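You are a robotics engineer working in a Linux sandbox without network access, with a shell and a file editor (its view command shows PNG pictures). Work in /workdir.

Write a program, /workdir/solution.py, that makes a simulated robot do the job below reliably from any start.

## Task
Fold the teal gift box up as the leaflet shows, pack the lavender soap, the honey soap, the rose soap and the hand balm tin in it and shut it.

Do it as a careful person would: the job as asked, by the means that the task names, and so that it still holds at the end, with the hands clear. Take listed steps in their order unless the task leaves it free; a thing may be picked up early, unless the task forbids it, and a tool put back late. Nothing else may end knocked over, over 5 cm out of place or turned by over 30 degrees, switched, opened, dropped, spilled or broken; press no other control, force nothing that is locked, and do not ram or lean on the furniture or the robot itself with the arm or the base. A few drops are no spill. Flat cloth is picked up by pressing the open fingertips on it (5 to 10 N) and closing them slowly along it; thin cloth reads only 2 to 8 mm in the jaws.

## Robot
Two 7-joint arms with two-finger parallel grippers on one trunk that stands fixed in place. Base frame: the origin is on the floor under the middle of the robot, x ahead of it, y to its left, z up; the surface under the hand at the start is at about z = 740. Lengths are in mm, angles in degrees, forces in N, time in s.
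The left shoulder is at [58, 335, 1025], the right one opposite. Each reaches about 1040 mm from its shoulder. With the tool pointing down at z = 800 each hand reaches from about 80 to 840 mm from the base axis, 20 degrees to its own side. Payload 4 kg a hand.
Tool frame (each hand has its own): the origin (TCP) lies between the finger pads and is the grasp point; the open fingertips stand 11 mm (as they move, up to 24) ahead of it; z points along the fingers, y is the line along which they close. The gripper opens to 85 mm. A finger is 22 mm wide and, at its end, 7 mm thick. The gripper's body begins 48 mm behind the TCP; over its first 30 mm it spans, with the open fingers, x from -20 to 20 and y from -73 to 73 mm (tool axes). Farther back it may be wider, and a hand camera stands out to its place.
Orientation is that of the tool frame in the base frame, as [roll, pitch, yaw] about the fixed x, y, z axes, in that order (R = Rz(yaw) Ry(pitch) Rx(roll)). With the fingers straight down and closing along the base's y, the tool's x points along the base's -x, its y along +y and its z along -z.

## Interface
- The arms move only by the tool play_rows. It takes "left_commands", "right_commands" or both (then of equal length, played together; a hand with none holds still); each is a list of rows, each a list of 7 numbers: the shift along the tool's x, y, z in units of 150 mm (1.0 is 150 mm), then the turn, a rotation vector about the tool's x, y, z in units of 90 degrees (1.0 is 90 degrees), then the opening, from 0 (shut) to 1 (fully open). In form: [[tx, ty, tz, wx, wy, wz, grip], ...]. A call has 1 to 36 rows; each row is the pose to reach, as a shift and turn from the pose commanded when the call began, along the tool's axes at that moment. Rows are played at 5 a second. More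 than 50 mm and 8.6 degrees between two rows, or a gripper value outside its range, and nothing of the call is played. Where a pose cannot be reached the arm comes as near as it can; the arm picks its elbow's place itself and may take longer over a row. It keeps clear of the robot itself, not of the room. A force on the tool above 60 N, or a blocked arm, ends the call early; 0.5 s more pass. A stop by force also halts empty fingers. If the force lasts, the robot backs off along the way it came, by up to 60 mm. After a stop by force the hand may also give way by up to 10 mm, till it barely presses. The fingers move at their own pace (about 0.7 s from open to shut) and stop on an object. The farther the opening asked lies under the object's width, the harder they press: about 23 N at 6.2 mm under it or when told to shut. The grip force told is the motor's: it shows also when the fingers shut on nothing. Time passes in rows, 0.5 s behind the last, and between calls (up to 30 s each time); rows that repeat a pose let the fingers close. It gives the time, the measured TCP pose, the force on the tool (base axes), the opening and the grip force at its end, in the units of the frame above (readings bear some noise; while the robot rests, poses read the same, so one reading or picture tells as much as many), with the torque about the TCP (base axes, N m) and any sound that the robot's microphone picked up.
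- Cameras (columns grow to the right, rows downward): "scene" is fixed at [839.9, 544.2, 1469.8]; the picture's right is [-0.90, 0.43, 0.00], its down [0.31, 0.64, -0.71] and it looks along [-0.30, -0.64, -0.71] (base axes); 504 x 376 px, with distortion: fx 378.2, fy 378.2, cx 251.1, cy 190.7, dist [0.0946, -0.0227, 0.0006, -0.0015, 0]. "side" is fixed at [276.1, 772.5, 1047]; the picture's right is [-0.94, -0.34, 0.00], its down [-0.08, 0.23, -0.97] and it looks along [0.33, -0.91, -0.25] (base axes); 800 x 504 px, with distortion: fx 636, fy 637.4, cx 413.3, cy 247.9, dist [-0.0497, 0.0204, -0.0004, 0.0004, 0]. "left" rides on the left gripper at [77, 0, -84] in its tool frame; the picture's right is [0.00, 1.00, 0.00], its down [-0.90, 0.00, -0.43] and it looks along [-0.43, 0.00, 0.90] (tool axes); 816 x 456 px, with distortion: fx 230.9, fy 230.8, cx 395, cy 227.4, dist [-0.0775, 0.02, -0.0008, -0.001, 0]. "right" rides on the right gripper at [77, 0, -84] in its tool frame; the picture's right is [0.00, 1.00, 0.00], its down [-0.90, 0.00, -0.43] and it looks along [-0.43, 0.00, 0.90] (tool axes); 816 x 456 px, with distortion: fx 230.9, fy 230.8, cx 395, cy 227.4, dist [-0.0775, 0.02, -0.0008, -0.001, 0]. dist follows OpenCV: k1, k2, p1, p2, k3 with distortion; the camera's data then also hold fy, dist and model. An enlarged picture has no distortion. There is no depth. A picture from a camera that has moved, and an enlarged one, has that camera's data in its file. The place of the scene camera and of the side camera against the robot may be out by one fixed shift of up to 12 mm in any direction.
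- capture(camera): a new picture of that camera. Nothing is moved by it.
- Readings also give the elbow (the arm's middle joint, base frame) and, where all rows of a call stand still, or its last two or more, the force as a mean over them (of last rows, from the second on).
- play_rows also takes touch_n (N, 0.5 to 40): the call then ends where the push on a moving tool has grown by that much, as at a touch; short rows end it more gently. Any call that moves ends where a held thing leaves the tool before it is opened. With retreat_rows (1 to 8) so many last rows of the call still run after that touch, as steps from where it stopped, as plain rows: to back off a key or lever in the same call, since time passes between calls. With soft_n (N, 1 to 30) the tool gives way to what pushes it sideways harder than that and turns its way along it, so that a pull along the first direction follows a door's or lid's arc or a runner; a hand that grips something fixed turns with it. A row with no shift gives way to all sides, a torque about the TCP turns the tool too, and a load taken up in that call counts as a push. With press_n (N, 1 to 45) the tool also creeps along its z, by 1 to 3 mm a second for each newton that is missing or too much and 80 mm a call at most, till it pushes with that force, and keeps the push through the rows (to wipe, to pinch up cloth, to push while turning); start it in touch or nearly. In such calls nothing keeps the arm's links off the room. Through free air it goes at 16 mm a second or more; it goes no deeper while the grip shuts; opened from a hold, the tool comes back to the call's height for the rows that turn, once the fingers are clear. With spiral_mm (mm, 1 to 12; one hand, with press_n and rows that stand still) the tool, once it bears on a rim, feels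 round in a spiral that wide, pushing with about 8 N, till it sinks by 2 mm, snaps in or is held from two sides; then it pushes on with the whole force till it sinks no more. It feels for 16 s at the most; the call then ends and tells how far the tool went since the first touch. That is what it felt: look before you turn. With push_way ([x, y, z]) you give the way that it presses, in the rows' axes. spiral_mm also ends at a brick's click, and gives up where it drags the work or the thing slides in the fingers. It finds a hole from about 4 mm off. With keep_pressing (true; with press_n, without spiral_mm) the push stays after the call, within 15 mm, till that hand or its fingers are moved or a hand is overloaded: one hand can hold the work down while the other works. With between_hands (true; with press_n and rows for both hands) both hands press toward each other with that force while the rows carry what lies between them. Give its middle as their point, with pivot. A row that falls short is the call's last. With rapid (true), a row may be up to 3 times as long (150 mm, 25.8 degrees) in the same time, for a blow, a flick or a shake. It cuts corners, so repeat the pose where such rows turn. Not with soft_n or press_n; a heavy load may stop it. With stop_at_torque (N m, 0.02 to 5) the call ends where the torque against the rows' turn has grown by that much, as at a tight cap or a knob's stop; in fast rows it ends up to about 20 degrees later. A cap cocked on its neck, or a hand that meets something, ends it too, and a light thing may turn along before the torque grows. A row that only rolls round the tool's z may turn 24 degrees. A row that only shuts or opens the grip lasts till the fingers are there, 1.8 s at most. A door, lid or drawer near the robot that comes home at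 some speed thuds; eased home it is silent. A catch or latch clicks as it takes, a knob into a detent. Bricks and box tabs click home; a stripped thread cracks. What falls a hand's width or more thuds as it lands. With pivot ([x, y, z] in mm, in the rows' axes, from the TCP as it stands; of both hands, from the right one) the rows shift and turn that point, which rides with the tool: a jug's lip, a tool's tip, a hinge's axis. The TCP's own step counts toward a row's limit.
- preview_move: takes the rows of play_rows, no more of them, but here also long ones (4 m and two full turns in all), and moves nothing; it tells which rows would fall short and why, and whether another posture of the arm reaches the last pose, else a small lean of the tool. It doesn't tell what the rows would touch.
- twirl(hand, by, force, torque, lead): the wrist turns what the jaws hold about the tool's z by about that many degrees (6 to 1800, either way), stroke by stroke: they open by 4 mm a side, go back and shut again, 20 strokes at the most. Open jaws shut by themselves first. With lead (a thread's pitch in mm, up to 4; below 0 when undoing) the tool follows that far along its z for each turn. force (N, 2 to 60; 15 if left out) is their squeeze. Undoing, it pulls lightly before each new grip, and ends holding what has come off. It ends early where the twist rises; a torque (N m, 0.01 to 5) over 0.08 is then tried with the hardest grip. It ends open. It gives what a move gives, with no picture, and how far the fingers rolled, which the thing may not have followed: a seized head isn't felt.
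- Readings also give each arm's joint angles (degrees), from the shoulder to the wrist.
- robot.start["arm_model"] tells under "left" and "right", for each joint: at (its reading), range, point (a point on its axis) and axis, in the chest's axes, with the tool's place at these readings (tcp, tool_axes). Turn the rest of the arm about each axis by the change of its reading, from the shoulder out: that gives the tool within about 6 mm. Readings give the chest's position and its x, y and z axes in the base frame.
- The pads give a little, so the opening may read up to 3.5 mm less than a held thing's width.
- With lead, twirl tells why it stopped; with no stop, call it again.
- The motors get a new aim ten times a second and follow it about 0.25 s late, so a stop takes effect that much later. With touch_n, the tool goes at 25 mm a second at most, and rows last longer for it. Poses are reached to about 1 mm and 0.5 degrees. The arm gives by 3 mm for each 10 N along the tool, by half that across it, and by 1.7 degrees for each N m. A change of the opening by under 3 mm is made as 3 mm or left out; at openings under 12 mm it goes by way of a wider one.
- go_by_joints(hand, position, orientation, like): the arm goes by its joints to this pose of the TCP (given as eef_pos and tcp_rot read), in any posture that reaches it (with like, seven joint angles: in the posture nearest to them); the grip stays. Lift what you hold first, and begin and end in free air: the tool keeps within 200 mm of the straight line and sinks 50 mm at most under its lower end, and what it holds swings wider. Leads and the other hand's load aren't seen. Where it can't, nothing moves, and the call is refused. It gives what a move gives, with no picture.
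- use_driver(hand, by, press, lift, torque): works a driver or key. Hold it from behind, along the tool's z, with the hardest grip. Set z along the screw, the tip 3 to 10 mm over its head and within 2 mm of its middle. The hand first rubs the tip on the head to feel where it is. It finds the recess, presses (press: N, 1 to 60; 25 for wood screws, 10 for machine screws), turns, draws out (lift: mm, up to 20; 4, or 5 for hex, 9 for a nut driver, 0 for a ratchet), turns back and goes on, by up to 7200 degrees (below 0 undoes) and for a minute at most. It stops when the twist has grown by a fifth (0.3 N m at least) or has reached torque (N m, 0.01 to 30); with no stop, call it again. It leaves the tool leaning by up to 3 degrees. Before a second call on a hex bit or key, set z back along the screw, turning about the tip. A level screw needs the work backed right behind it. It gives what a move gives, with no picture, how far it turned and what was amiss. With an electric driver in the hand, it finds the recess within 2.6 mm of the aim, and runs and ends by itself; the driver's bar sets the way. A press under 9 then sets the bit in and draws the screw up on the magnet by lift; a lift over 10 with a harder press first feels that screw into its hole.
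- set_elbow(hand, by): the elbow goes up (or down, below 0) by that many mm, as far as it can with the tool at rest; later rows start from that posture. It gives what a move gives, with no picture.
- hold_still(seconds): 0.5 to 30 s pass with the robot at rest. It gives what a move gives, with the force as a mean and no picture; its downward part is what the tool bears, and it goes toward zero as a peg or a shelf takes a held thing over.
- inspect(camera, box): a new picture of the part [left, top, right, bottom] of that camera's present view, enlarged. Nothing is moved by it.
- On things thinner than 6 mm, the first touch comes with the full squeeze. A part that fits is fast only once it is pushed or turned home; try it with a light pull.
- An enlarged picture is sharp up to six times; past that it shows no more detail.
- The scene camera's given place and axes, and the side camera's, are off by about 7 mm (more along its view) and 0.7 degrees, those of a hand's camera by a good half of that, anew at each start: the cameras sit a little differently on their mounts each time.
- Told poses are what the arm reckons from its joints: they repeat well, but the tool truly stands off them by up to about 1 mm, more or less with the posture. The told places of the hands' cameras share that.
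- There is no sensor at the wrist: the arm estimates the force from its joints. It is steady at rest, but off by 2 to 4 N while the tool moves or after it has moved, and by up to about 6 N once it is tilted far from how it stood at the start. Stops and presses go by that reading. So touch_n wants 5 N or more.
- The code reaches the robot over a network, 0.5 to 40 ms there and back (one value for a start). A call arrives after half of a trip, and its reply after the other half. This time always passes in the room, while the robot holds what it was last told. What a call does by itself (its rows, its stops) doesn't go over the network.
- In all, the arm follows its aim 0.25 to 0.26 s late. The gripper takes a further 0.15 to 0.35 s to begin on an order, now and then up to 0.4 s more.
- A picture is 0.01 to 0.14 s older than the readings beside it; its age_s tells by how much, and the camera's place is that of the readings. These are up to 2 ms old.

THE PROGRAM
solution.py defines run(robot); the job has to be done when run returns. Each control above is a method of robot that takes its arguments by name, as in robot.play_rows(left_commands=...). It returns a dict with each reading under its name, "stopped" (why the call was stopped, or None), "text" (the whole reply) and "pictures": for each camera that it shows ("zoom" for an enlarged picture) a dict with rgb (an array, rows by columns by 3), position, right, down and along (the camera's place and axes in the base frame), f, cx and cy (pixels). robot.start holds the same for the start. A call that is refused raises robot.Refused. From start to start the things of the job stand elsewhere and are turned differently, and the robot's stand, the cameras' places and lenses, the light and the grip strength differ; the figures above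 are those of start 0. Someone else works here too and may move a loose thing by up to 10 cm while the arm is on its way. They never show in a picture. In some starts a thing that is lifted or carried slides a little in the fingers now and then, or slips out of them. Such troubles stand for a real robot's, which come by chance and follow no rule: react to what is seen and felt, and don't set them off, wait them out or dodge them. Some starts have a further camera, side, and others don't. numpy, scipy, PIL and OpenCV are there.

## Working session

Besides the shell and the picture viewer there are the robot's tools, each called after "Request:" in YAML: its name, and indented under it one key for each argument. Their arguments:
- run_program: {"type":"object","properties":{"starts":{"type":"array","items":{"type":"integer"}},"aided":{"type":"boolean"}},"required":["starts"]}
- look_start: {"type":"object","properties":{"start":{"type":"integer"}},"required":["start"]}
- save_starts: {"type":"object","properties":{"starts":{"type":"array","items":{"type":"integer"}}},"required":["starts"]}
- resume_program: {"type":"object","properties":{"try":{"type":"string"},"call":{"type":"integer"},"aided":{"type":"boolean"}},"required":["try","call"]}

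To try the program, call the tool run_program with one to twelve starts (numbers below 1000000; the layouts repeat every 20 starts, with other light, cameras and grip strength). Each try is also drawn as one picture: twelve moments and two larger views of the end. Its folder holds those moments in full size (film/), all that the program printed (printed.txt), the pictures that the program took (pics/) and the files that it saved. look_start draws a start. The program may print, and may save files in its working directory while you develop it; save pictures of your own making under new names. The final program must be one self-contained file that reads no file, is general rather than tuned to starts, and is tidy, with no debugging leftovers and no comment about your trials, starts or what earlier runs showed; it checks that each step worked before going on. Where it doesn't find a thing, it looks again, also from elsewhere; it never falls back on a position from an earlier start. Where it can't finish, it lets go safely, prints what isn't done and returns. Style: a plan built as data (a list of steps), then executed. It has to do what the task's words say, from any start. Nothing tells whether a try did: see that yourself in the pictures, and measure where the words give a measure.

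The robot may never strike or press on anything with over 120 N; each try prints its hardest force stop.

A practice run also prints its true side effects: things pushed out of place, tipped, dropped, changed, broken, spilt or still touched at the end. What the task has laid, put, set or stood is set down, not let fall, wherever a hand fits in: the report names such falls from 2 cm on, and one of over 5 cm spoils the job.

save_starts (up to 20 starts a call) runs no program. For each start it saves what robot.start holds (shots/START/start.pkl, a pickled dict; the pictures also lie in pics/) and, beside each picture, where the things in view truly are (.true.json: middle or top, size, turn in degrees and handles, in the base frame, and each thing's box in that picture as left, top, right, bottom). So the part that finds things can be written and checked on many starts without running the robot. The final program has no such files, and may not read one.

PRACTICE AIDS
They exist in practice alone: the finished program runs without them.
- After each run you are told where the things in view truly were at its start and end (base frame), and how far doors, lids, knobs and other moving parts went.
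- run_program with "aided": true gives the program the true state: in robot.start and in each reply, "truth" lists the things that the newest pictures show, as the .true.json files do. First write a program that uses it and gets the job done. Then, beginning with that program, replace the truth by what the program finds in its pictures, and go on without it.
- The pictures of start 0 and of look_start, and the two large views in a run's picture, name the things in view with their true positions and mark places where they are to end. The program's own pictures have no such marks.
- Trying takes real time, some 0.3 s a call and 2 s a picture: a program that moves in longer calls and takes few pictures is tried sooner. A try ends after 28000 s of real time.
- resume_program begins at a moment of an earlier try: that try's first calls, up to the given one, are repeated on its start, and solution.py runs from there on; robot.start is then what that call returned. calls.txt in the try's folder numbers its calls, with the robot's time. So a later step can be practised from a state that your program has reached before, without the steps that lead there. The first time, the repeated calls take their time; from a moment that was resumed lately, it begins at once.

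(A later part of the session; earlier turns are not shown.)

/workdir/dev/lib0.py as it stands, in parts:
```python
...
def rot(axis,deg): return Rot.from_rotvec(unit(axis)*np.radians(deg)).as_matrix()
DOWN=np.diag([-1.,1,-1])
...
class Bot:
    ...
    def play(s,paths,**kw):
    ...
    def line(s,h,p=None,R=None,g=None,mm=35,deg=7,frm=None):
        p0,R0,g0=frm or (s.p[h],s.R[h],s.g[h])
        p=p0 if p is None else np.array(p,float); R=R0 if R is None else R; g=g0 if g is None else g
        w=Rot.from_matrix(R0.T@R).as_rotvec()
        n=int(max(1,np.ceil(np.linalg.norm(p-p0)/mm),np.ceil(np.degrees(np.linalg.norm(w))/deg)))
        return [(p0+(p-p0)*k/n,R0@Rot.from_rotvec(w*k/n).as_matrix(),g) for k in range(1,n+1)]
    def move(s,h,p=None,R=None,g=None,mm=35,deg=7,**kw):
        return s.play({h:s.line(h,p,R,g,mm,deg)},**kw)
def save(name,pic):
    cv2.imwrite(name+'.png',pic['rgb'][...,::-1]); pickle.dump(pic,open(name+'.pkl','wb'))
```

View /workdir/v.png

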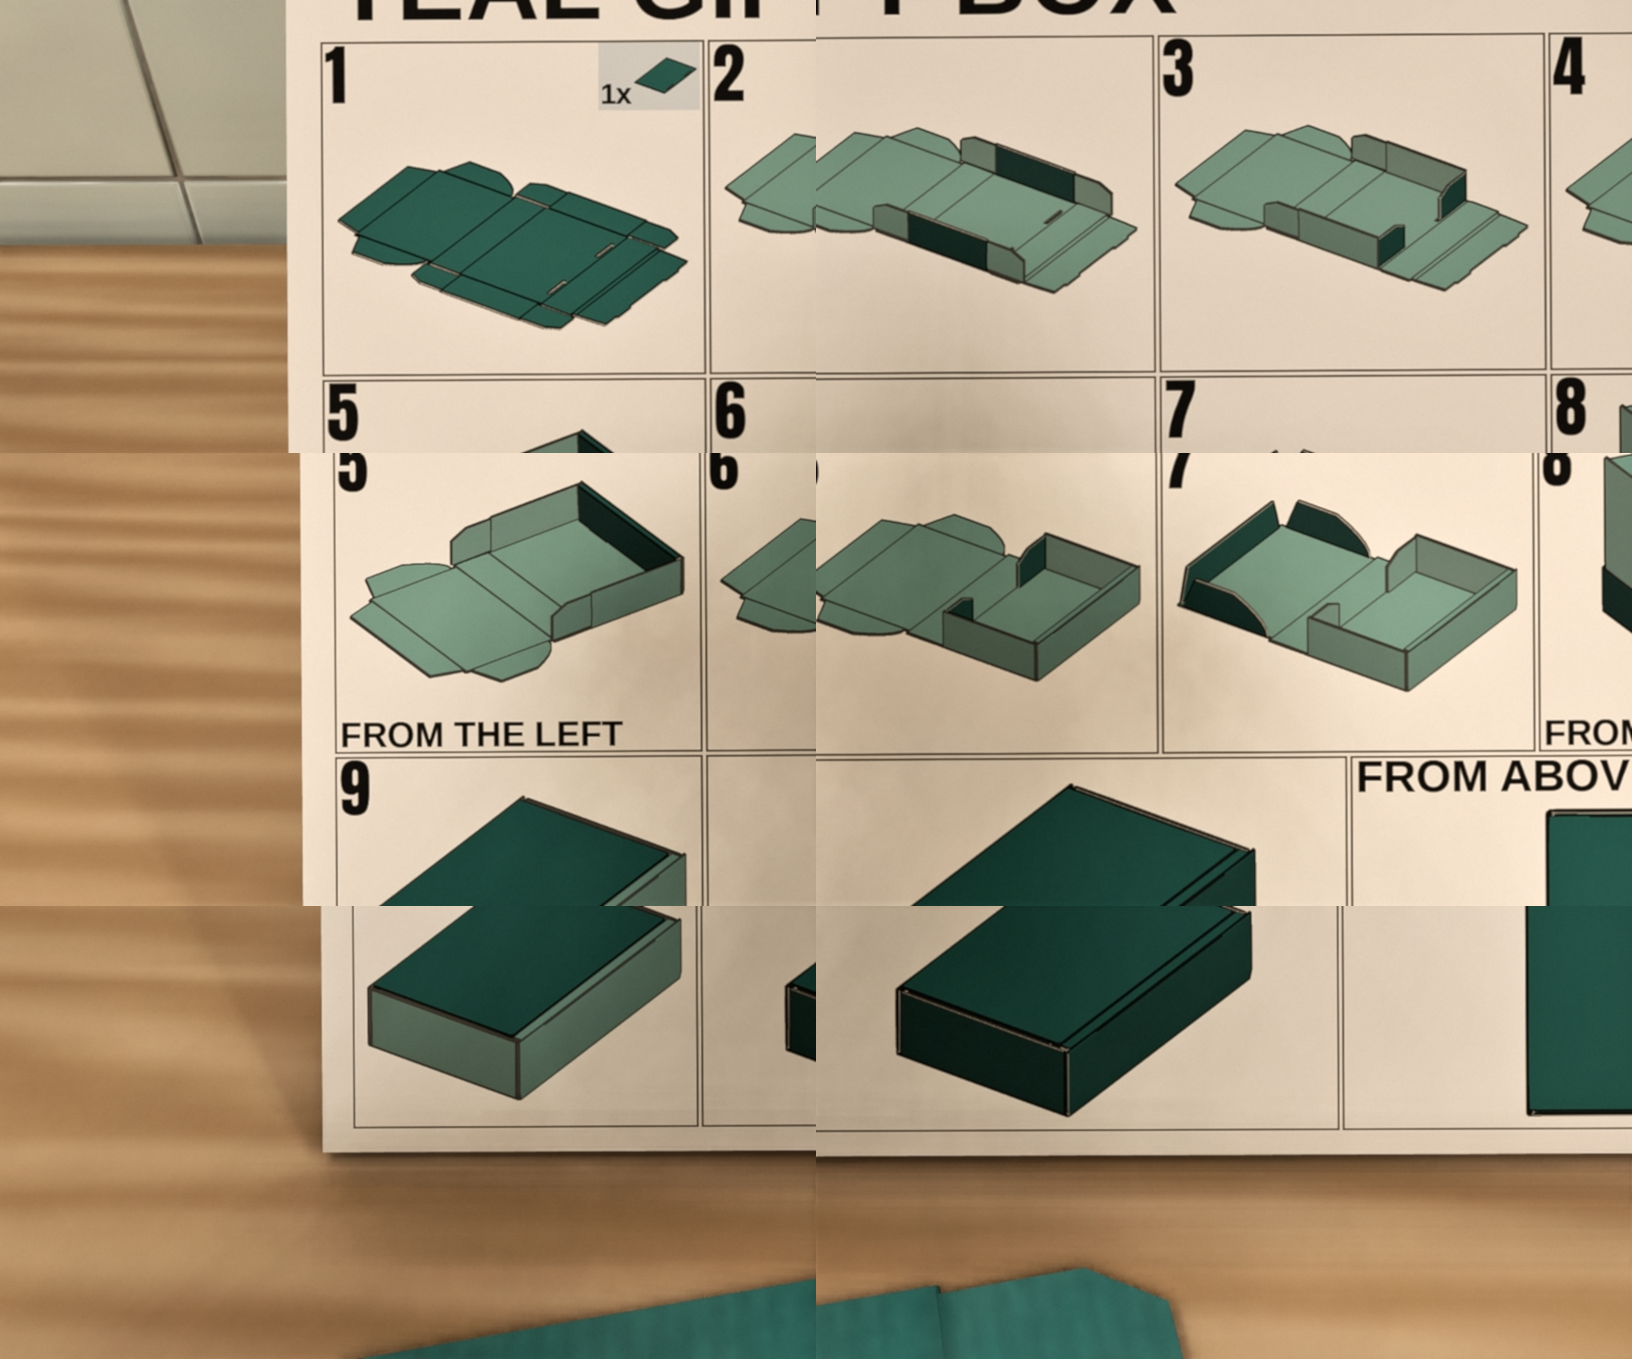

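View /workdir/v2.png

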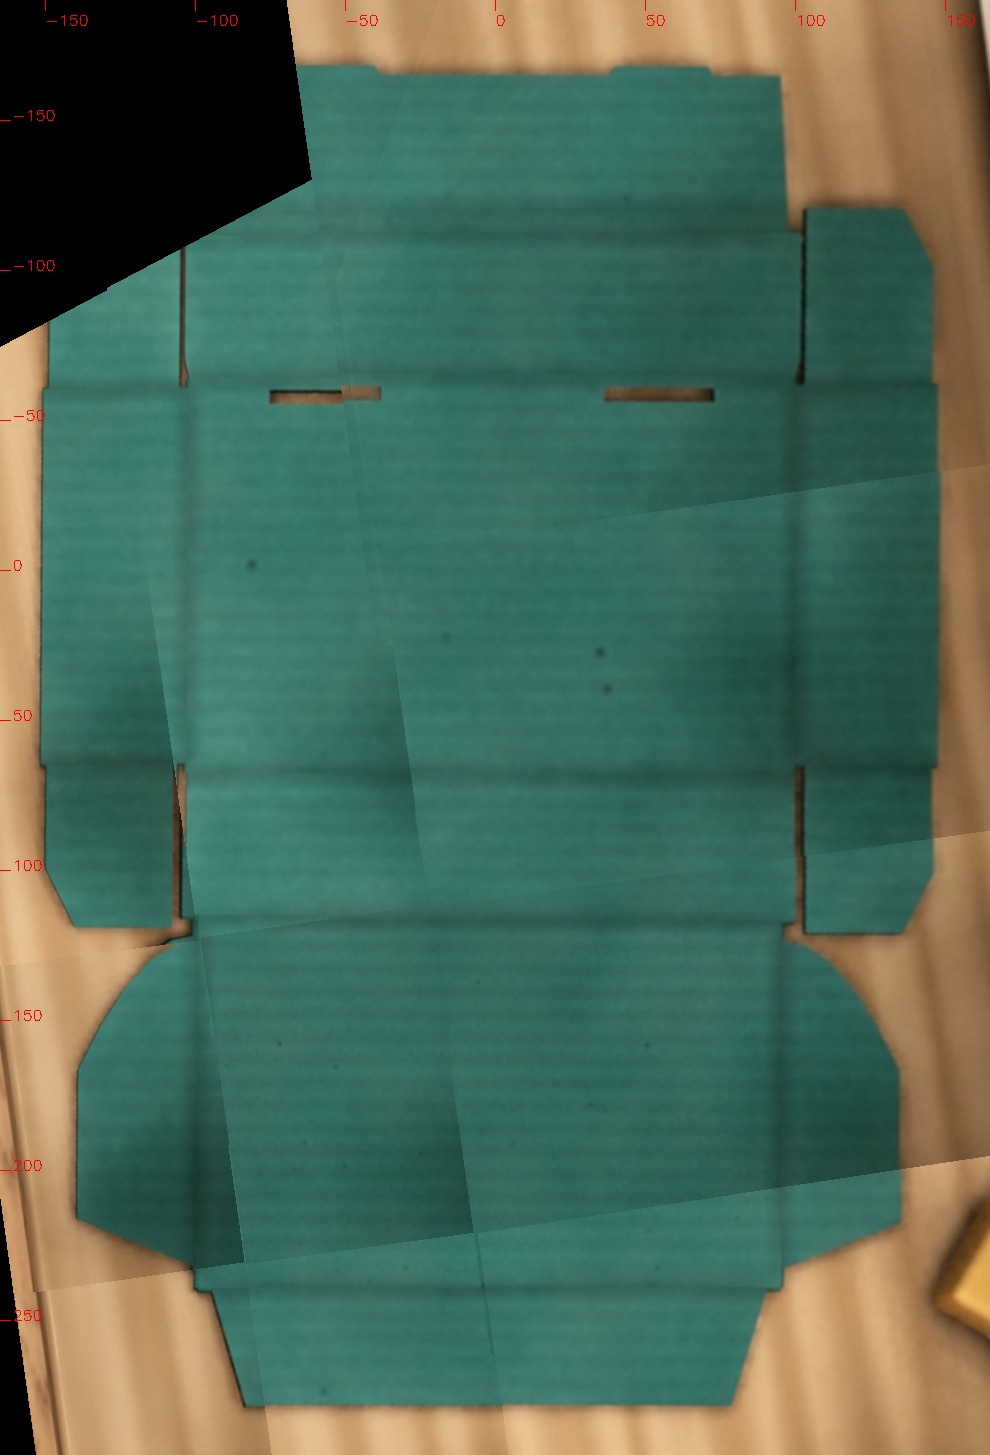

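```bash
cd /workdir; cat dev/lib0.py > solution.py; cat >> solution.py <<'EOF'

def short(r,h):
    keep=[l for l in r['text'].split('\n') if not l.startswith(('chest','left_','right_')) or l.startswith(h+'_')]
    print(' | '.join(keep))
def run(robot):
    b=Bot(robot)
    r=b.move('right',[450,-480,1050])
    R=rot([0,1,0],-35)@DOWN
    r=b.move('left',[690,-110,1100],R); short(r,'left')
    r=b.move('left',[480,-190,860],rot([0,1,0],25.5)@DOWN); short(r,'left')
    r=b.move('left',[660,-190,860],rot([0,1,0],25.5)@DOWN); short(r,'left')
    print([k for k in r])
EOF
```

```text
(no output)
```

Request:
run_program:
  starts: [0]
  aided: true

```text
start 0: the program ran to its end; ended at 8 s after 4 calls; force stops 0; side effects: none; picture: runs/004_start0/film.png
truly, at the start (base frame, mm): teal gift box middle [562.0, -71.0, 741.0], turned 8.0 degrees; lavender soap middle [534.0, 323.0, 750.0], turned 78.0 degrees; teal gift box inside top [561.0, -69.0, 743.0], turned 8.0 degrees; honey soap middle [711.0, 193.0, 750.0], turned 38.0 degrees; rose soap middle [530.0, -406.0, 750.0], turned -140.0 degrees; hand balm tin middle [633.0, -309.0, 749.0], turned 16.0 degrees; teal gift box lid flap middle [525.0, 184.0, 741.0], turned to 0.0 degrees (shut 90.0, open 0.0); teal gift box lid middle [537.0, 104.0, 741.0], turned to -0.0 degrees (shut 90.0, open 0.0); teal gift box left lid wing middle [423.0, 90.0, 741.0], turned to 0.0 degrees (shut 90.0, open 0.0); teal gift box right lid wing middle [650.0, 123.0, 741.0], turned to 0.0 degrees (shut 90.0, open 0.0); teal gift box back wall middle [549.0, 19.0, 741.0], turned to -0.0 degrees (shut 90.0, open 0.0); teal gift box left back ear middle [425.0, 1.0, 741.0], turned to 0.0 degrees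 (shut 90.0, open 0.0); teal gift box left front ear middle [450.0, -180.0, 741.0], turned to -0.0 degrees (shut 90.0, open 0.0); teal gift box right back ear middle [673.0, 36.0, 741.0], turned to 0.0 degrees (shut 90.0, open 0.0); teal gift box inner wall middle [582.0, -214.0, 741.0], turned to -0.0 degrees (shut 90.0, open 0.0); teal gift box wall top middle [578.0, -188.0, 741.0], turned to -0.0 degrees (shut 90.0, open 0.0)
truly, at the end (base frame, mm): teal gift box middle [562.0, -71.0, 741.0], turned 8.0 degrees; lavender soap middle [534.0, 323.0, 750.0], turned 78.0 degrees; teal gift box inside top [561.0, -69.0, 743.0], turned 8.0 degrees; honey soap middle [711.0, 193.0, 750.0], turned 38.0 degrees; rose soap middle [530.0, -406.0, 750.0], turned -140.0 degrees; hand balm tin middle [633.0, -309.0, 749.0], turned 16.0 degrees; teal gift box front wall middle [574.0, -161.0, 741.0], turned to -0.0 degrees (shut 90.0, open 0.0); teal gift box wall top middle [578.0, -188.0, 741.0], turned to -0.0 degrees (shut 90.0, open 0.0); teal gift box inner wall middle [582.0, -214.0, 741.0], turned to -0.0 degrees (shut 90.0, open 0.0); teal gift box right front ear middle [699.0, -145.0, 741.0], turned to -0.0 degrees (shut 90.0, open 0.0); teal gift box right side middle [686.0, -53.0, 741.0], turned to 0.0 degrees (shut 90.0, open 0.0); teal gift box left front ear middle [450.0, -180.0, 741.0], turned to -0.0 degrees (shut 90.0, open 0.0); teal gift box left side middle [437.0, -88.0, 741.0], turned to 0.0 degrees (shut 90.0, open 0.0); leaflet middle [844.0, -177.0, 873.0], turned -90.0 degrees; teal gift box back wall middle [549.0, 19.0, 741.0], turned to -0.0 degrees (shut 90.0, open 0.0); teal gift box right back ear middle [673.0, 36.0, 741.0], turned to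 0.0 degrees (shut 90.0, open 0.0)
truly, parts that move: teal gift box lid flap turns from 90 (shut) to 0 (open) degrees: 0 at the start, 0 to 0 on the way, 0 at the end; teal gift box lid turns from 90 (shut) to 0 (open) degrees: -0 at the start, -0 to -0 on the way, -0 at the end; teal gift box left lid wing turns from 90 (shut) to 0 (open) degrees: 0 at the start, 0 to 0 on the way, 0 at the end; teal gift box right lid wing turns from 90 (shut) to 0 (open) degrees: 0 at the start, 0 to 0 on the way, 0 at the end; teal gift box back wall turns from 90 (shut) to 0 (open) degrees: -0 at the start, -0 to -0 on the way, -0 at the end; teal gift box left back ear turns from 90 (shut) to 0 (open) degrees: 0 at the start, 0 to 0 on the way, 0 at the end; teal gift box left front ear turns from 90 (shut) to 0 (open) degrees: -0 at the start, -0 to -0 on the way, -0 at the end; teal gift box right back ear turns from 90 (shut) to 0 (open) degrees: 0 at the start, 0 to 0 on the way, 0 at the end
t: 5.4 | left_eef_pos: [690.1, -110.2, 1099.8] | left_tcp_rot: [179.7, 34.7, -179.9] | left_wrist_force: [-1.1, 0.8, -1.5] | left_ft_torque: [-0.09, -0.12, -0.13] | left_grip_width: 85.2 | left_grip_force: 0.1 | left_joint angles: [37.0, 53.5, -35.0, 26.8, 55.7, 82.0, 128.7] | left_elbow: [332.0, 133.1, 1277.9] | left joints allow a turn about the tool's z of: [50.0, -310.0]
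t: 7.0 | left_eef_pos: [590.8, -146.8, 987.8] | left_tcp_rot: [-179.5, 7.1, 179.8] | left_wrist_force: [2.4, 1.0, 0.8] | left_ft_torque: [0.01, 0.28, -0.09] | left_grip_width: 85.2 | left_grip_force: 0.0 | left_joint angles: [43.4, 68.3, -40.0, 2.3, 44.3, 104.4, 136.7] | left_elbow: [348.2, 67.9, 1184.1] | left hand out of reach, approached as far as the arm can: row 5 (row 5: joint 4 at its end (1 is at the shoulder); short by 10.0 mm and 2.0 degrees) | left joints allow a turn about the tool's z of: [40.0, -310.0]
t: 7.7 | left_eef_pos: [591.9, -145.3, 987.9] | left_tcp_rot: [-179.5, 7.1, 179.7] | left_wrist_force: [1.7, 1.1, 1.4] | left_ft_torque: [-0.1, 0.19, -0.1] | left_grip_width: 85.2 | left_grip_force: 0.0 | left_joint angles: [43.5, 68.6, -39.9, 1.4, 44.4, 104.8, 137.3] | left_elbow: [348.1, 66.8, 1181.9] | left hand out of reach, approached as far as the arm can: row 1 (row 1: joint 4 at its end (1 is at the shoulder); short by 27.0 mm and 0.0 degrees) | left joints allow a turn about the tool's z of: [40.0, -310.0]
['stopped', 'text', 't', 'left_eef_pos', 'left_tcp_rot', 'left_wrist_force', 'left_ft_torque', 'left_grip_width', 'left_grip_force', 'left_joint angles', 'left_elbow', 'left hand out of reach, approached as far as the arm can', 'right_eef_pos', 'right_tcp_rot', 'right_wrist_force', 'right_ft_torque', 'right_grip_width', 'right_grip_force', 'right_joint angles', 'right_elbow', "left joints allow a turn about the tool's z of", 'chest position', 'chest axes', 'truth', 'pictures']
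```

```bash
cd /workdir; cat >> dev/lib0.py <<'EOF'
def short(r,h=None,tag=''):
    s=f"{tag} t={r['t']}"
    for k in ([h] if h else ['left','right']):
        s+=f" {k[0]}:{r[k+'_eef_pos']} F{r[k+'_wrist_force']} w{r[k+'_grip_width']}"
    for l in r['text'].split('\n'):
        if not l.startswith(('chest','left_','right_','t:')) and 'joints allow' not in l: s+=' | '+l
    print(s)
def ang(r):
    print('   ',{t['name'][14:]:t['now'] for t in r.get('truth',[]) if 'now' in t and abs(t['now'])>0.5},[(t['centre'],t['yaw'],t['tilt']) for t in r.get('truth',[]) if t['name']=='teal gift box'])
def project(pic,P):
    d=np.asarray(P,float)-pic['position']; z=d@pic['along']; x=d@pic['right']/z; y=d@pic['down']/z
    if 'dist' in pic:
        k1,k2,p1,p2,k3=pic['dist']; r2=x*x+y*y; f=1+k1*r2+k2*r2*r2
        x,y=x*f+2*p1*x*y+p2*(r2+2*x*x),y*f+p1*(r2+2*y*y)+2*p2*x*y
    return np.stack([pic['cx']+pic['f']*x,pic['cy']+pic.get('fy',pic['f'])*y],-1)
def zoom(robot,cam,P,mm,name):
    pic=robot.start['pictures'].get(cam) if cam in('side','scene') else None
    if pic is None: pic=robot.capture(camera=cam)['pictures'][cam]
    u,v=project(pic,P); H,W=pic['rgb'].shape[:2]
    w=min(W,mm*pic['f']/np.linalg.norm(np.asarray(P)-pic['position'])); h=w*H/W
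    u=np.clip(u,w/2,W-w/2); v=np.clip(v,h/2,H-h/2)
    r=robot.inspect(camera=cam,box=[int(u-w/2),int(v-h/2),int(u+w/2),int(v+h/2)]); save(name,r['pictures']['zoom']); return r
EOF
cat dev/lib0.py > solution.py; cat >> solution.py <<'EOF'

def run(robot):
    b=Bot(robot)
    c=np.array([562,-71,740.]); B=rot(Z,7.9)
    W=lambda *p: c+B@np.array(p,float)
    Rr=B@rot(Z,-90)@DOWN
    for g in (85,40,0):
        r=b.move('left',[470,300,900],rot(Z,110)@DOWN,g); r=b.move('left',g=g); r=b.move('left',g=g)
        zoom(robot,'side',np.array([470,300,940]),260,'fing%d'%g)
    r=b.move('left',[470,300,900],rot(Z,20)@DOWN)
    zoom(robot,'side',np.array([470,300,980]),460,'fingb')
    r=b.move('left',W(30,120,60),B@DOWN,0); short(r,'left')
    r=b.move('left',W(30,120,15),mm=2,touch_n=6); short(r,'left')
    r=robot.hold_still(seconds=0.5); short(r,'left')
    r=b.move('right',W(-165,-30,150),Rr,0); short(r,'right')
    r=b.move('right',W(-165,-30,35),Rr,0); short(r,'right')
    r=b.move('right',W(-165,-30,15),mm=1,touch_n=5); short(r,'right')
    r=robot.hold_still(seconds=0.5); short(r,'right')
    for k in range(6):
        r=b.move('right',b.p['right']+[0,0,0.5]); short(r,'right')
    zoom(robot,'side',W(-150,-30,10),150,'z0')
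EOF
```

```text
(no output)
```

Request:
run_program:
  starts: [0]
  aided: true

```text
start 0: the program ran to its end; ended at 35 s after 28 calls; force stops 0; side effects: gift box lid is still touched; picture: runs/005_start0/film.png
truly, at the start (base frame, mm): teal gift box middle [562.0, -71.0, 741.0], turned 8.0 degrees; lavender soap middle [534.0, 323.0, 750.0], turned 78.0 degrees; teal gift box inside top [561.0, -69.0, 743.0], turned 8.0 degrees; honey soap middle [711.0, 193.0, 750.0], turned 38.0 degrees; rose soap middle [530.0, -406.0, 750.0], turned -140.0 degrees; hand balm tin middle [633.0, -309.0, 749.0], turned 16.0 degrees; teal gift box lid flap middle [525.0, 184.0, 741.0], turned to 0.0 degrees (shut 90.0, open 0.0); teal gift box lid middle [537.0, 104.0, 741.0], turned to -0.0 degrees (shut 90.0, open 0.0); teal gift box left lid wing middle [423.0, 90.0, 741.0], turned to 0.0 degrees (shut 90.0, open 0.0); teal gift box right lid wing middle [650.0, 123.0, 741.0], turned to 0.0 degrees (shut 90.0, open 0.0); teal gift box back wall middle [549.0, 19.0, 741.0], turned to -0.0 degrees (shut 90.0, open 0.0); teal gift box left back ear middle [425.0, 1.0, 741.0], turned to 0.0 degrees (shut 90.0, open 0.0); teal gift box left front ear middle [450.0, -180.0, 741.0], turned to -0.0 degrees (shut 90.0, open 0.0); teal gift box right back ear middle [673.0, 36.0, 741.0], turned to 0.0 degrees (shut 90.0, open 0.0); teal gift box inner wall middle [582.0, -214.0, 741.0], turned to -0.0 degrees (shut 90.0, open 0.0); teal gift box wall top middle [578.0, -188.0, 741.0], turned to -0.0 degrees (shut 90.0, open 0.0)
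truly, at the end (base frame, mm): teal gift box middle [562.0, -71.0, 742.0], turned 8.0 degrees; lavender soap middle [534.0, 323.0, 750.0], turned 78.0 degrees; teal gift box inside top [561.0, -69.0, 743.0], turned 8.0 degrees; honey soap middle [711.0, 193.0, 750.0], turned 38.0 degrees; rose soap middle [530.0, -406.0, 750.0], turned -140.0 degrees; hand balm tin middle [633.0, -309.0, 749.0], turned 16.0 degrees; teal gift box back wall middle [549.0, 19.0, 742.0], turned to -0.0 degrees (shut 90.0, open 0.0); teal gift box left side middle [437.0, -88.0, 742.0], turned to -0.0 degrees (shut 90.0, open 0.0); teal gift box lid middle [537.0, 104.0, 741.0], turned to 0.0 degrees (shut 90.0, open 0.0); teal gift box left front ear middle [450.0, -180.0, 741.0], turned to 0.0 degrees (shut 90.0, open 0.0); teal gift box right back ear middle [673.0, 36.0, 742.0], turned to 0.0 degrees (shut 90.0, open 0.0); teal gift box right lid wing middle [650.0, 123.0, 742.0], turned to 0.0 degrees (shut 90.0, open 0.0); teal gift box left back ear middle [425.0, 1.0, 742.0], turned to -0.0 degrees (shut 90.0, open 0.0); teal gift box lid flap middle [525.0, 184.0, 741.0], turned to -0.0 degrees (shut 90.0, open 0.0); teal gift box right side middle [686.0, -53.0, 742.0], turned to -0.0 degrees (shut 90.0, open 0.0); teal gift box left lid wing middle [423.0, 90.0, 742.0], turned to 0.0 degrees (shut 90.0, open 0.0)
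truly, parts that move: teal gift box lid flap turns from 90 (shut) to 0 (open) degrees: 0 at the start, 0 to 0 on the way, -0 at the end; teal gift box lid turns from 90 (shut) to 0 (open) degrees: -0 at the start, -0 to -0 on the way, 0 at the end; teal gift box left lid wing turns from 90 (shut) to 0 (open) degrees: 0 at the start, 0 to 0 on the way, 0 at the end; teal gift box right lid wing turns from 90 (shut) to 0 (open) degrees: 0 at the start, 0 to 0 on the way, 0 at the end; teal gift box back wall turns from 90 (shut) to 0 (open) degrees: -0 at the start, -0 to -0 on the way, -0 at the end; teal gift box left back ear turns from 90 (shut) to 0 (open) degrees: 0 at the start, 0 to 0 on the way, -0 at the end; teal gift box left front ear turns from 90 (shut) to 0 (open) degrees: -0 at the start, -0 to -0 on the way, 0 at the end; teal gift box right back ear turns from 90 (shut) to 0 (open) degrees: 0 at the start, 0 to 0 on the way, 0 at the end
 t=16.4 l:[575.0, 51.6, 799.2] F[-0.1, 1.1, 0.6] w0.0
STOP stopped in row 21 (left hand): the force on the tool changed by as much as was asked; the commanded pose now lies on the row's line, as far along as the tool got
 t=21.1 l:[574.9, 52.0, 767.1] F[-0.4, 1.7, -0.7] w0.0 | stopped in row 21 (left hand): the force on the tool changed by as much as was asked; the commanded pose now lies on the row's line, as far along as the tool got
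 t=22.1 l:[575.0, 51.9, 767.1] F[-0.3, 1.7, -1.1] w0.0
 t=25.1 r:[402.8, -123.8, 889.9] F[1.0, -1.8, 0.8] w0.0
 t=26.4 r:[402.4, -123.6, 775.2] F[-0.8, -0.3, 1.9] w0.0
STOP stopped in row 14 (right hand): the force on the tool changed by as much as was asked; the commanded pose now lies on the row's line, as far along as the tool got
 t=29.8 r:[402.8, -123.1, 764.4] F[-0.3, -1.0, 1.9] w0.0 | stopped in row 14 (right hand): the force on the tool changed by as much as was asked; the commanded pose now lies on the row's line, as far along as the tool got
 t=30.8 r:[402.9, -123.2, 764.4] F[-0.2, -1.0, 1.6] w0.0
 t=31.5 r:[402.9, -123.1, 764.4] F[-0.2, -1.1, 1.5] w0.0
 t=32.2 r:[403.1, -123.2, 765.5] F[0.0, -1.3, 1.0] w0.0
 t=32.9 r:[402.9, -123.1, 765.3] F[-0.1, -1.3, 1.0] w0.0
 t=33.6 r:[403.0, -123.4, 766.6] F[0.6, -1.2, 0.7] w0.0
 t=34.3 r:[402.9, -123.3, 766.4] F[0.6, -1.2, 0.7] w0.0
 t=35.0 r:[402.7, -123.5, 767.3] F[0.5, -0.9, 1.0] w0.0
```

```bash
cd /workdir; cat > dev/m.py <<'EOF'
import sys,glob,os,cv2,numpy as np
# usage: m.py cols pattern... (latest run) ; env RUN overrides
run=os.environ.get('RUN')
run=sorted(glob.glob('/workdir/runs/'+(run or '')+'*'))[-1]
cols=int(sys.argv[1]); fs=[]
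for p in sys.argv[2:]: fs+=sorted(glob.glob(f'{run}/{p}.png'),key=lambda f:(len(f),f)) if '/' not in p else sorted(glob.glob(f'{run}/{p}.png'))
w=int(os.environ.get('W',min(800,1800//cols))); h=w*5//8
ims=[]
for f in fs:
    im=cv2.imread(f); s=min(w/im.shape[1],h/im.shape[0]); im=cv2.resize(im,None,fx=s,fy=s,interpolation=cv2.INTER_AREA)
    im=(255*(im/255.)**float(os.environ.get('G',0.8))).astype('u1')
    o=np.zeros((h,w,3),'u1'); o[:im.shape[0],:im.shape[1]]=im[:h,:w]
    cv2.putText(o,os.path.basename(f)[:-4],(4,18),0,.6,(0,0,255),2); ims.append(o)
while len(ims)%cols: ims.append(ims[0]*0)
cv2.imwrite('/workdir/v.png',np.vstack([np.hstack(ims[i:i+cols]) for i in range(0,len(ims),cols)]))
print(run,len(fs))
EOF
G=0.5 python3 dev/m.py 2 'fing*' z0
```

```text
/workdir/runs/005_start0 5
```

View /workdir/v.png

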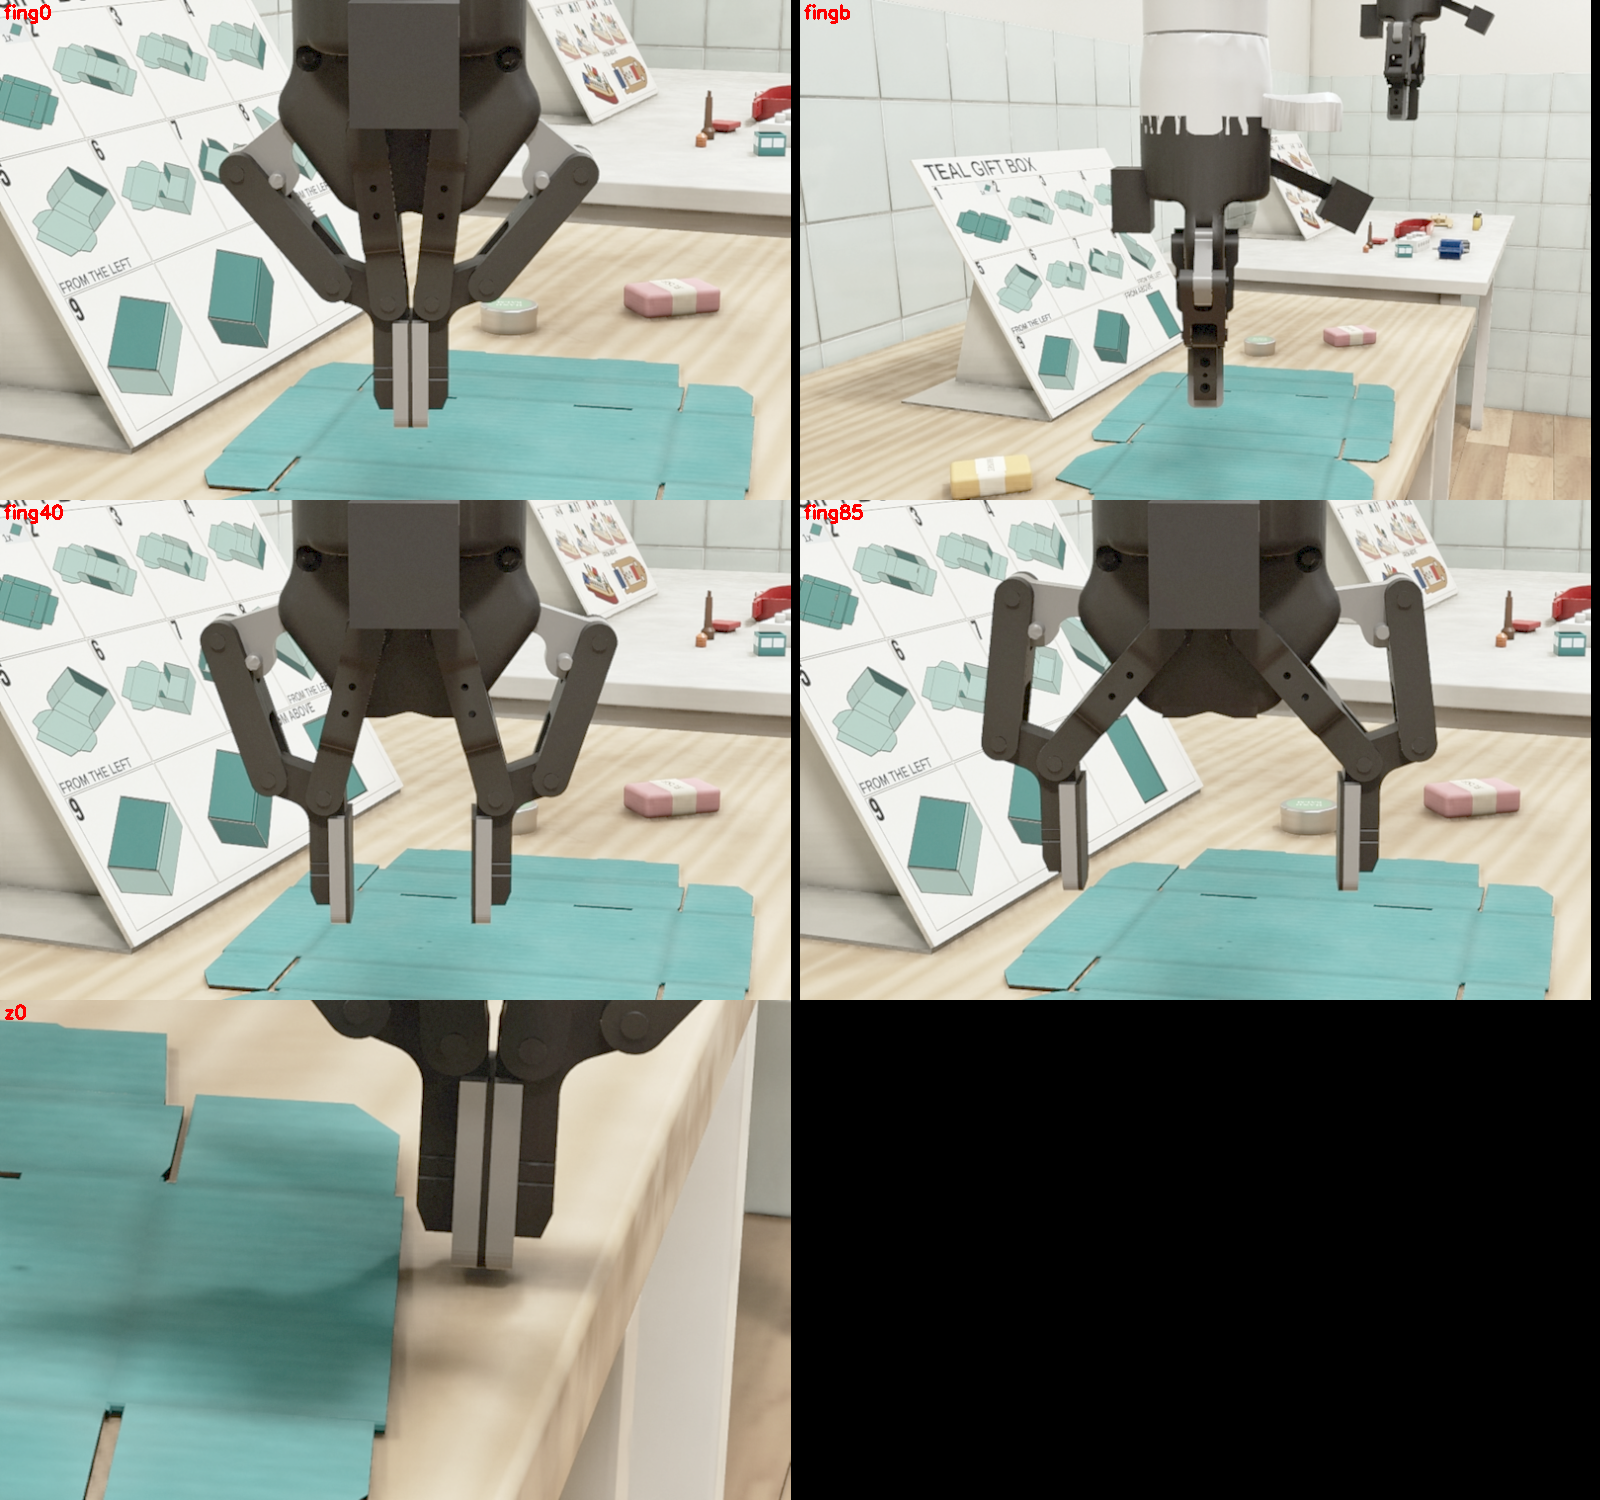

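```bash
cd /workdir; cat dev/lib0.py > solution.py; cat >> solution.py <<'EOF'

def run(robot):
    b=Bot(robot)
    c=np.array([562,-71,740.]); B=rot(Z,7.9)
    W=lambda *p: c+B@np.array(p,float)
    Rr=B@DOWN
    r=b.move('left',W(0,60,120),rot(B[:,0],-25)@B@DOWN,0); short(r,'left')
    r=b.move('left',W(0,60,40)); short(r,'left')
    r=b.move('left',W(0,60,15),mm=2,touch_n=6); short(r,'left')
    r=b.play({'left':b.line('left')*8},press_n=15,push_way=[float(x) for x in b.R['left'].T@[0,0,-1]],keep_pressing=True); short(r,'left')
    r=b.move('right',W(-170,-60,150),Rr,0); short(r,'right')
    r=b.move('right',W(-170,-20,35),Rr,0); short(r,'right')
    r=b.move('right',W(-170,-20,25),mm=3); short(r,'right')
    r=b.move('right',W(-150,-20,25),mm=1,touch_n=5); short(r)
    p0=b.p['right'].copy()
    print(B.T@(p0-c))
    r=b.move('right',p0+B@[1,0,0]); short(r)
    r=zoom(robot,'side',W(-130,-30,20),200,'z0'); ang(r)
    k=1
    for a in (5,10,20,30,40,50):
        t=np.radians(a)
        r=b.move('right',p0+B@[1.+48*(1-np.cos(t)),0,48*np.sin(t)],mm=1.5); short(r)
        r=zoom(robot,'side',W(-130,-30,20),200,'z%d'%k); ang(r); k+=1
    p=b.p['right'].copy()
    for dx in (8,16,24,31,38,45):
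        r=b.move('right',p+B@[dx,0,-min(dx,6)],mm=2); short(r)
        r=zoom(robot,'side',W(-130,-30,20),200,'z%d'%k); ang(r); k+=1
        r=b.move('right',p+B@[-15,0,-25],mm=4); short(r)
        r=zoom(robot,'side',W(-130,-30,20),200,'z%d'%k); ang(r); k+=1
EOF
sed -i 's/    for l in r\[.text.\].split(.\\n.):/    for l in r["text"].replace("; the commanded pose now lies on the row'"'"'s line, as far along as the tool got","").split("\\n"):/; s/print(.STOP.,s.last\[.stopped.\])/pass/' dev/lib0.py solution.py
```

```text
(no output)
```

Request:
run_program:
  starts: [0]
  aided: true

```text
start 0: the program ran to its end; ended at 74 s after 46 calls; force stops 0; side effects: gift box is still touched; picture: runs/006_start0/film.png
truly, at the start (base frame, mm): teal gift box middle [562.0, -71.0, 741.0], turned 8.0 degrees; lavender soap middle [534.0, 323.0, 750.0], turned 78.0 degrees; teal gift box inside top [561.0, -69.0, 743.0], turned 8.0 degrees; honey soap middle [711.0, 193.0, 750.0], turned 38.0 degrees; rose soap middle [530.0, -406.0, 750.0], turned -140.0 degrees; hand balm tin middle [633.0, -309.0, 749.0], turned 16.0 degrees; teal gift box lid flap middle [525.0, 184.0, 741.0], turned to 0.0 degrees (shut 90.0, open 0.0); teal gift box lid middle [537.0, 104.0, 741.0], turned to -0.0 degrees (shut 90.0, open 0.0); teal gift box left lid wing middle [423.0, 90.0, 741.0], turned to 0.0 degrees (shut 90.0, open 0.0); teal gift box right lid wing middle [650.0, 123.0, 741.0], turned to 0.0 degrees (shut 90.0, open 0.0); teal gift box back wall middle [549.0, 19.0, 741.0], turned to -0.0 degrees (shut 90.0, open 0.0); teal gift box left back ear middle [425.0, 1.0, 741.0], turned to 0.0 degrees (shut 90.0, open 0.0); teal gift box left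 front ear middle [450.0, -180.0, 741.0], turned to -0.0 degrees (shut 90.0, open 0.0); teal gift box right back ear middle [673.0, 36.0, 741.0], turned to 0.0 degrees (shut 90.0, open 0.0); teal gift box inner wall middle [582.0, -214.0, 741.0], turned to -0.0 degrees (shut 90.0, open 0.0); teal gift box wall top middle [578.0, -188.0, 741.0], turned to -0.0 degrees (shut 90.0, open 0.0)
truly, at the end (base frame, mm): teal gift box middle [564.0, -72.0, 741.0], turned 8.0 degrees; lavender soap middle [534.0, 323.0, 750.0], turned 78.0 degrees; teal gift box inside top [563.0, -71.0, 743.0], turned 8.0 degrees; honey soap middle [711.0, 193.0, 750.0], turned 38.0 degrees; rose soap middle [530.0, -406.0, 750.0], turned -140.0 degrees; hand balm tin middle [633.0, -309.0, 749.0], turned 16.0 degrees; teal gift box back wall middle [551.0, 17.0, 741.0], turned to 0.0 degrees (shut 90.0, open 0.0); teal gift box left side middle [439.0, -90.0, 742.0], turned to 1.3 degrees (shut 90.0, open 0.0); teal gift box left front ear middle [452.0, -182.0, 742.0], turned to -0.0 degrees (shut 90.0, open 0.0); teal gift box left back ear middle [427.0, -1.0, 742.0], turned to 0.0 degrees (shut 90.0, open 0.0); teal gift box lid middle [539.0, 102.0, 742.0], turned to -0.0 degrees (shut 90.0, open 0.0); teal gift box right back ear middle [675.0, 35.0, 741.0], turned to 0.0 degrees (shut 90.0, open 0.0); teal gift box right side middle [688.0, -55.0, 742.0], turned to 0.0 degrees (shut 90.0, open 0.0); teal gift box front wall middle [576.0, -162.0, 742.0], turned to -0.0 degrees (shut 90.0, open 0.0); teal gift box right lid wing middle [652.0, 121.0, 742.0], turned to 0.0 degrees (shut 90.0, open 0.0); teal gift box left lid wing middle [425.0, 89.0, 742.0], turned to 0.0 degrees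 (shut 90.0, open 0.0)
truly, parts that move: teal gift box lid flap turns from 90 (shut) to 0 (open) degrees: 0 at the start, 0 to 0 on the way, 0 at the end; teal gift box lid turns from 90 (shut) to 0 (open) degrees: -0 at the start, -0 to -0 on the way, -0 at the end; teal gift box left lid wing turns from 90 (shut) to 0 (open) degrees: 0 at the start, 0 to 0 on the way, 0 at the end; teal gift box right lid wing turns from 90 (shut) to 0 (open) degrees: 0 at the start, 0 to 0 on the way, 0 at the end; teal gift box back wall turns from 90 (shut) to 0 (open) degrees: -0 at the start, -0 to -0 on the way, 0 at the end; teal gift box left back ear turns from 90 (shut) to 0 (open) degrees: 0 at the start, 0 to 0 on the way, 0 at the end; teal gift box left front ear turns from 90 (shut) to 0 (open) degrees: -0 at the start, -0 to -0 on the way, -0 at the end; teal gift box right back ear turns from 90 (shut) to 0 (open) degrees: 0 at the start, 0 to 0 on the way, 0 at the end
0.1, -1.6, 1.8] w0.0
    {'left side': 1.3} [([563.0, -72.0, 741.0], 8.0, 0)]
 t=22.9 l:[555.6, -13.0, 765.3] F[-2.1, 2.0, 14.9] w0.0 r:[414.3, -112.1, 789.6] F[-0.2, -1.4, 1.0] w0.0
    {'left side': 1.3} [([563.0, -72.0, 741.0], 8.0, 0)]
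 t=24.6 l:[555.6, -13.1, 765.3] F[-2.2, 1.8, 14.9] w0.0 r:[418.8, -111.1, 796.6] F[0.5, -1.3, 0.7] w0.0
    {'left side': 1.3} [([563.0, -72.0, 741.0], 8.0, 0)]
 t=26.4 l:[555.7, -13.1, 765.3] F[-1.8, 1.6, 14.6] w0.0 r:[424.8, -110.5, 802.1] F[-0.1, -1.0, 1.4] w0.0
    {'left side': 1.3} [([563.0, -72.0, 741.0], 8.0, 0)]
 t=28.1 l:[555.7, -13.2, 765.3] F[-1.7, 1.8, 14.7] w0.0 r:[432.5, -109.0, 796.4] F[-0.8, -2.0, 1.7] w0.0
    {'left side': 1.3} [([563.0, -72.0, 741.0], 8.0, 0)]
 t=30.2 l:[555.7, -13.2, 765.3] F[-1.8, 1.6, 14.5] w0.0 r:[409.9, -112.6, 776.8] F[0.6, -1.0, 1.8] w0.0
    {'left side': 1.3} [([563.0, -72.0, 741.0], 8.0, 0)]
 t=34.6 l:[555.8, -13.3, 765.3] F[-1.6, 1.5, 14.4] w0.0 r:[440.4, -108.7, 795.6] F[-0.5, -1.8, 0.6] w0.0
    {'left side': 1.3} [([563.0, -72.0, 741.0], 8.0, 0)]
 t=37.1 l:[555.8, -13.3, 765.3] F[-1.6, 1.1, 14.4] w0.0 r:[410.0, -112.8, 777.0] F[-0.2, 0.3, 1.6] w0.0
    {'left side': 1.3} [([563.0, -72.0, 741.0], 8.0, 0)]
 t=42.1 l:[555.7, -13.6, 765.3] F[-1.4, 1.1, 14.3] w0.0 r:[448.4, -107.5, 796.0] F[-1.3, -1.1, 1.1] w0.0
    {'left side': 1.3} [([564.0, -72.0, 741.0], 8.0, 0)]
 t=44.9 l:[555.7, -13.6, 765.3] F[-1.5, 1.3, 14.5] w0.0 r:[409.5, -111.8, 777.3] F[0.3, -1.0, 1.9] w0.0
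    {'left side': 1.3} [([564.0, -72.0, 741.0], 8.0, 0)]
 t=50.4 l:[555.8, -13.6, 765.3] F[-1.5, 1.1, 14.2] w0.0 r:[455.6, -106.1, 796.5] F[-0.5, 0.1, 1.3] w0.0
    {'left side': 1.3} [([564.0, -72.0, 741.0], 8.0, 0)]
 t=53.5 l:[555.8, -13.7, 765.3] F[-1.2, 1.1, 14.3] w0.0 r:[409.8, -112.7, 776.9] F[-0.3, -0.9, 1.5] w0.0
    {'left side': 1.3} [([564.0, -72.0, 741.0], 8.0, 0)]
 t=59.9 l:[555.8, -13.7, 765.3] F[-1.4, 1.0, 14.4] w0.0 r:[462.4, -105.4, 796.9] F[-0.8, -0.1, 1.0] w0.0
    {'left side': 1.3} [([564.0, -72.0, 741.0], 8.0, 0)]
 t=63.4 l:[555.8, -13.7, 765.3] F[-1.3, 1.0, 14.4] w0.0 r:[409.9, -112.2, 777.5] F[0.2, -1.3, 1.4] w0.0
    {'left side': 1.3} [([564.0, -72.0, 741.0], 8.0, 0)]
 t=70.4 l:[555.9, -13.8, 765.3] F[-1.4, 0.8, 14.3] w0.0 r:[469.1, -104.4, 796.9] F[0.0, -1.5, 0.7] w0.0
    {'left side': 1.3} [([564.0, -72.0, 741.0], 8.0, 0)]
 t=74.1 l:[555.9, -13.8, 765.3] F[-1.4, 0.9, 14.1] w0.0 r:[410.1, -112.4, 777.4] F[0.7, -0.1, 1.6] w0.0
    {'left side': 1.3} [([564.0, -72.0, 741.0], 8.0, 0)]
```

```bash
cd /workdir; head -22 runs/006_start0/printed.txt;  G=0.6 python3 dev/m.py 2 'z[0-3]'
```

```text
 t=2.2 l:[553.5, -12.4, 859.6] F[-1.7, 0.0, 0.8] w0.0
 t=3.3 l:[553.7, -12.4, 780.0] F[1.8, 0.6, 0.6] w0.0
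 t=5.8 l:[554.3, -12.1, 766.6] F[0.0, 0.1, 0.8] w0.0 | stopped in row 10 (left hand): the force on the tool changed by as much as was asked
 t=7.9 l:[554.3, -12.3, 765.4] F[-3.8, 3.4, 15.5] w0.0
 t=10.0 r:[401.5, -154.1, 889.9] F[-0.6, 0.1, 1.2] w0.0
 t=11.4 r:[395.8, -114.2, 775.6] F[-1.6, -1.6, 1.1] w0.0
 t=12.8 r:[396.1, -114.3, 765.1] F[-0.3, -0.6, 2.0] w0.0
 t=16.4 l:[555.3, -12.8, 765.3] F[-2.6, 2.4, 15.0] w0.0 r:[406.4, -112.6, 765.5] F[-0.6, -2.0, 0.7] w0.0 | stopped in row 16 (right hand): the force on the tool changed by as much as was asked
[-159.8409656   -19.81882231   25.5       ]
 t=17.1 l:[555.4, -12.8, 765.3] F[-2.3, 2.0, 14.6] w0.0 r:[406.8, -112.6, 765.5] F[-2.9, -2.4, 0.7] w0.0
    {} [([563.0, -72.0, 741.0], 8.0, 0)]
 t=18.2 l:[555.4, -12.9, 765.3] F[-2.4, 2.2, 15.1] w0.0 r:[409.0, -112.5, 769.7] F[-0.3, -1.4, 0.8] w0.0
    {'left side': 1.3} [([563.0, -72.0, 741.0], 8.0, 0)]
 t=19.4 l:[555.5, -12.9, 765.3] F[-2.3, 2.3, 14.9] w0.0 r:[409.0, -113.0, 774.1] F[-0.6, -1.6, 1.5] w0.0
    {'left side': 1.3} [([563.0, -72.0, 741.0], 8.0, 0)]
 t=21.1 l:[555.5, -13.0, 765.3] F[-2.3, 2.1, 15.0] w0.0 r:[410.5, -112.8, 782.1] F[0.1, -1.6, 1.8] w0.0
    {'left side': 1.3} [([563.0, -72.0, 741.0], 8.0, 0)]
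 t=22.9 l:[555.6, -13.0, 765.3] F[-2.1, 2.0, 14.9] w0.0 r:[414.3, -112.1, 789.6] F[-0.2, -1.4, 1.0] w0.0
    {'left side': 1.3} [([563.0, -72.0, 741.0], 8.0, 0)]
 t=24.6 l:[555.6, -13.1, 765.3] F[-2.2, 1.8, 14.9] w0.0 r:[418.8, -111.1, 796.6] F[0.5, -1.3, 0.7] w0.0
    {'left side': 1.3} [([563.0, -72.0, 741.0], 8.0, 0)]
 t=26.4 l:[555.7, -13.1, 765.3] F[-1.8, 1.6, 14.6] w0.0 r:[424.8, -110.5, 802.1] F[-0.1, -1.0, 1.4] w0.0
/workdir/runs/006_start0 4
```

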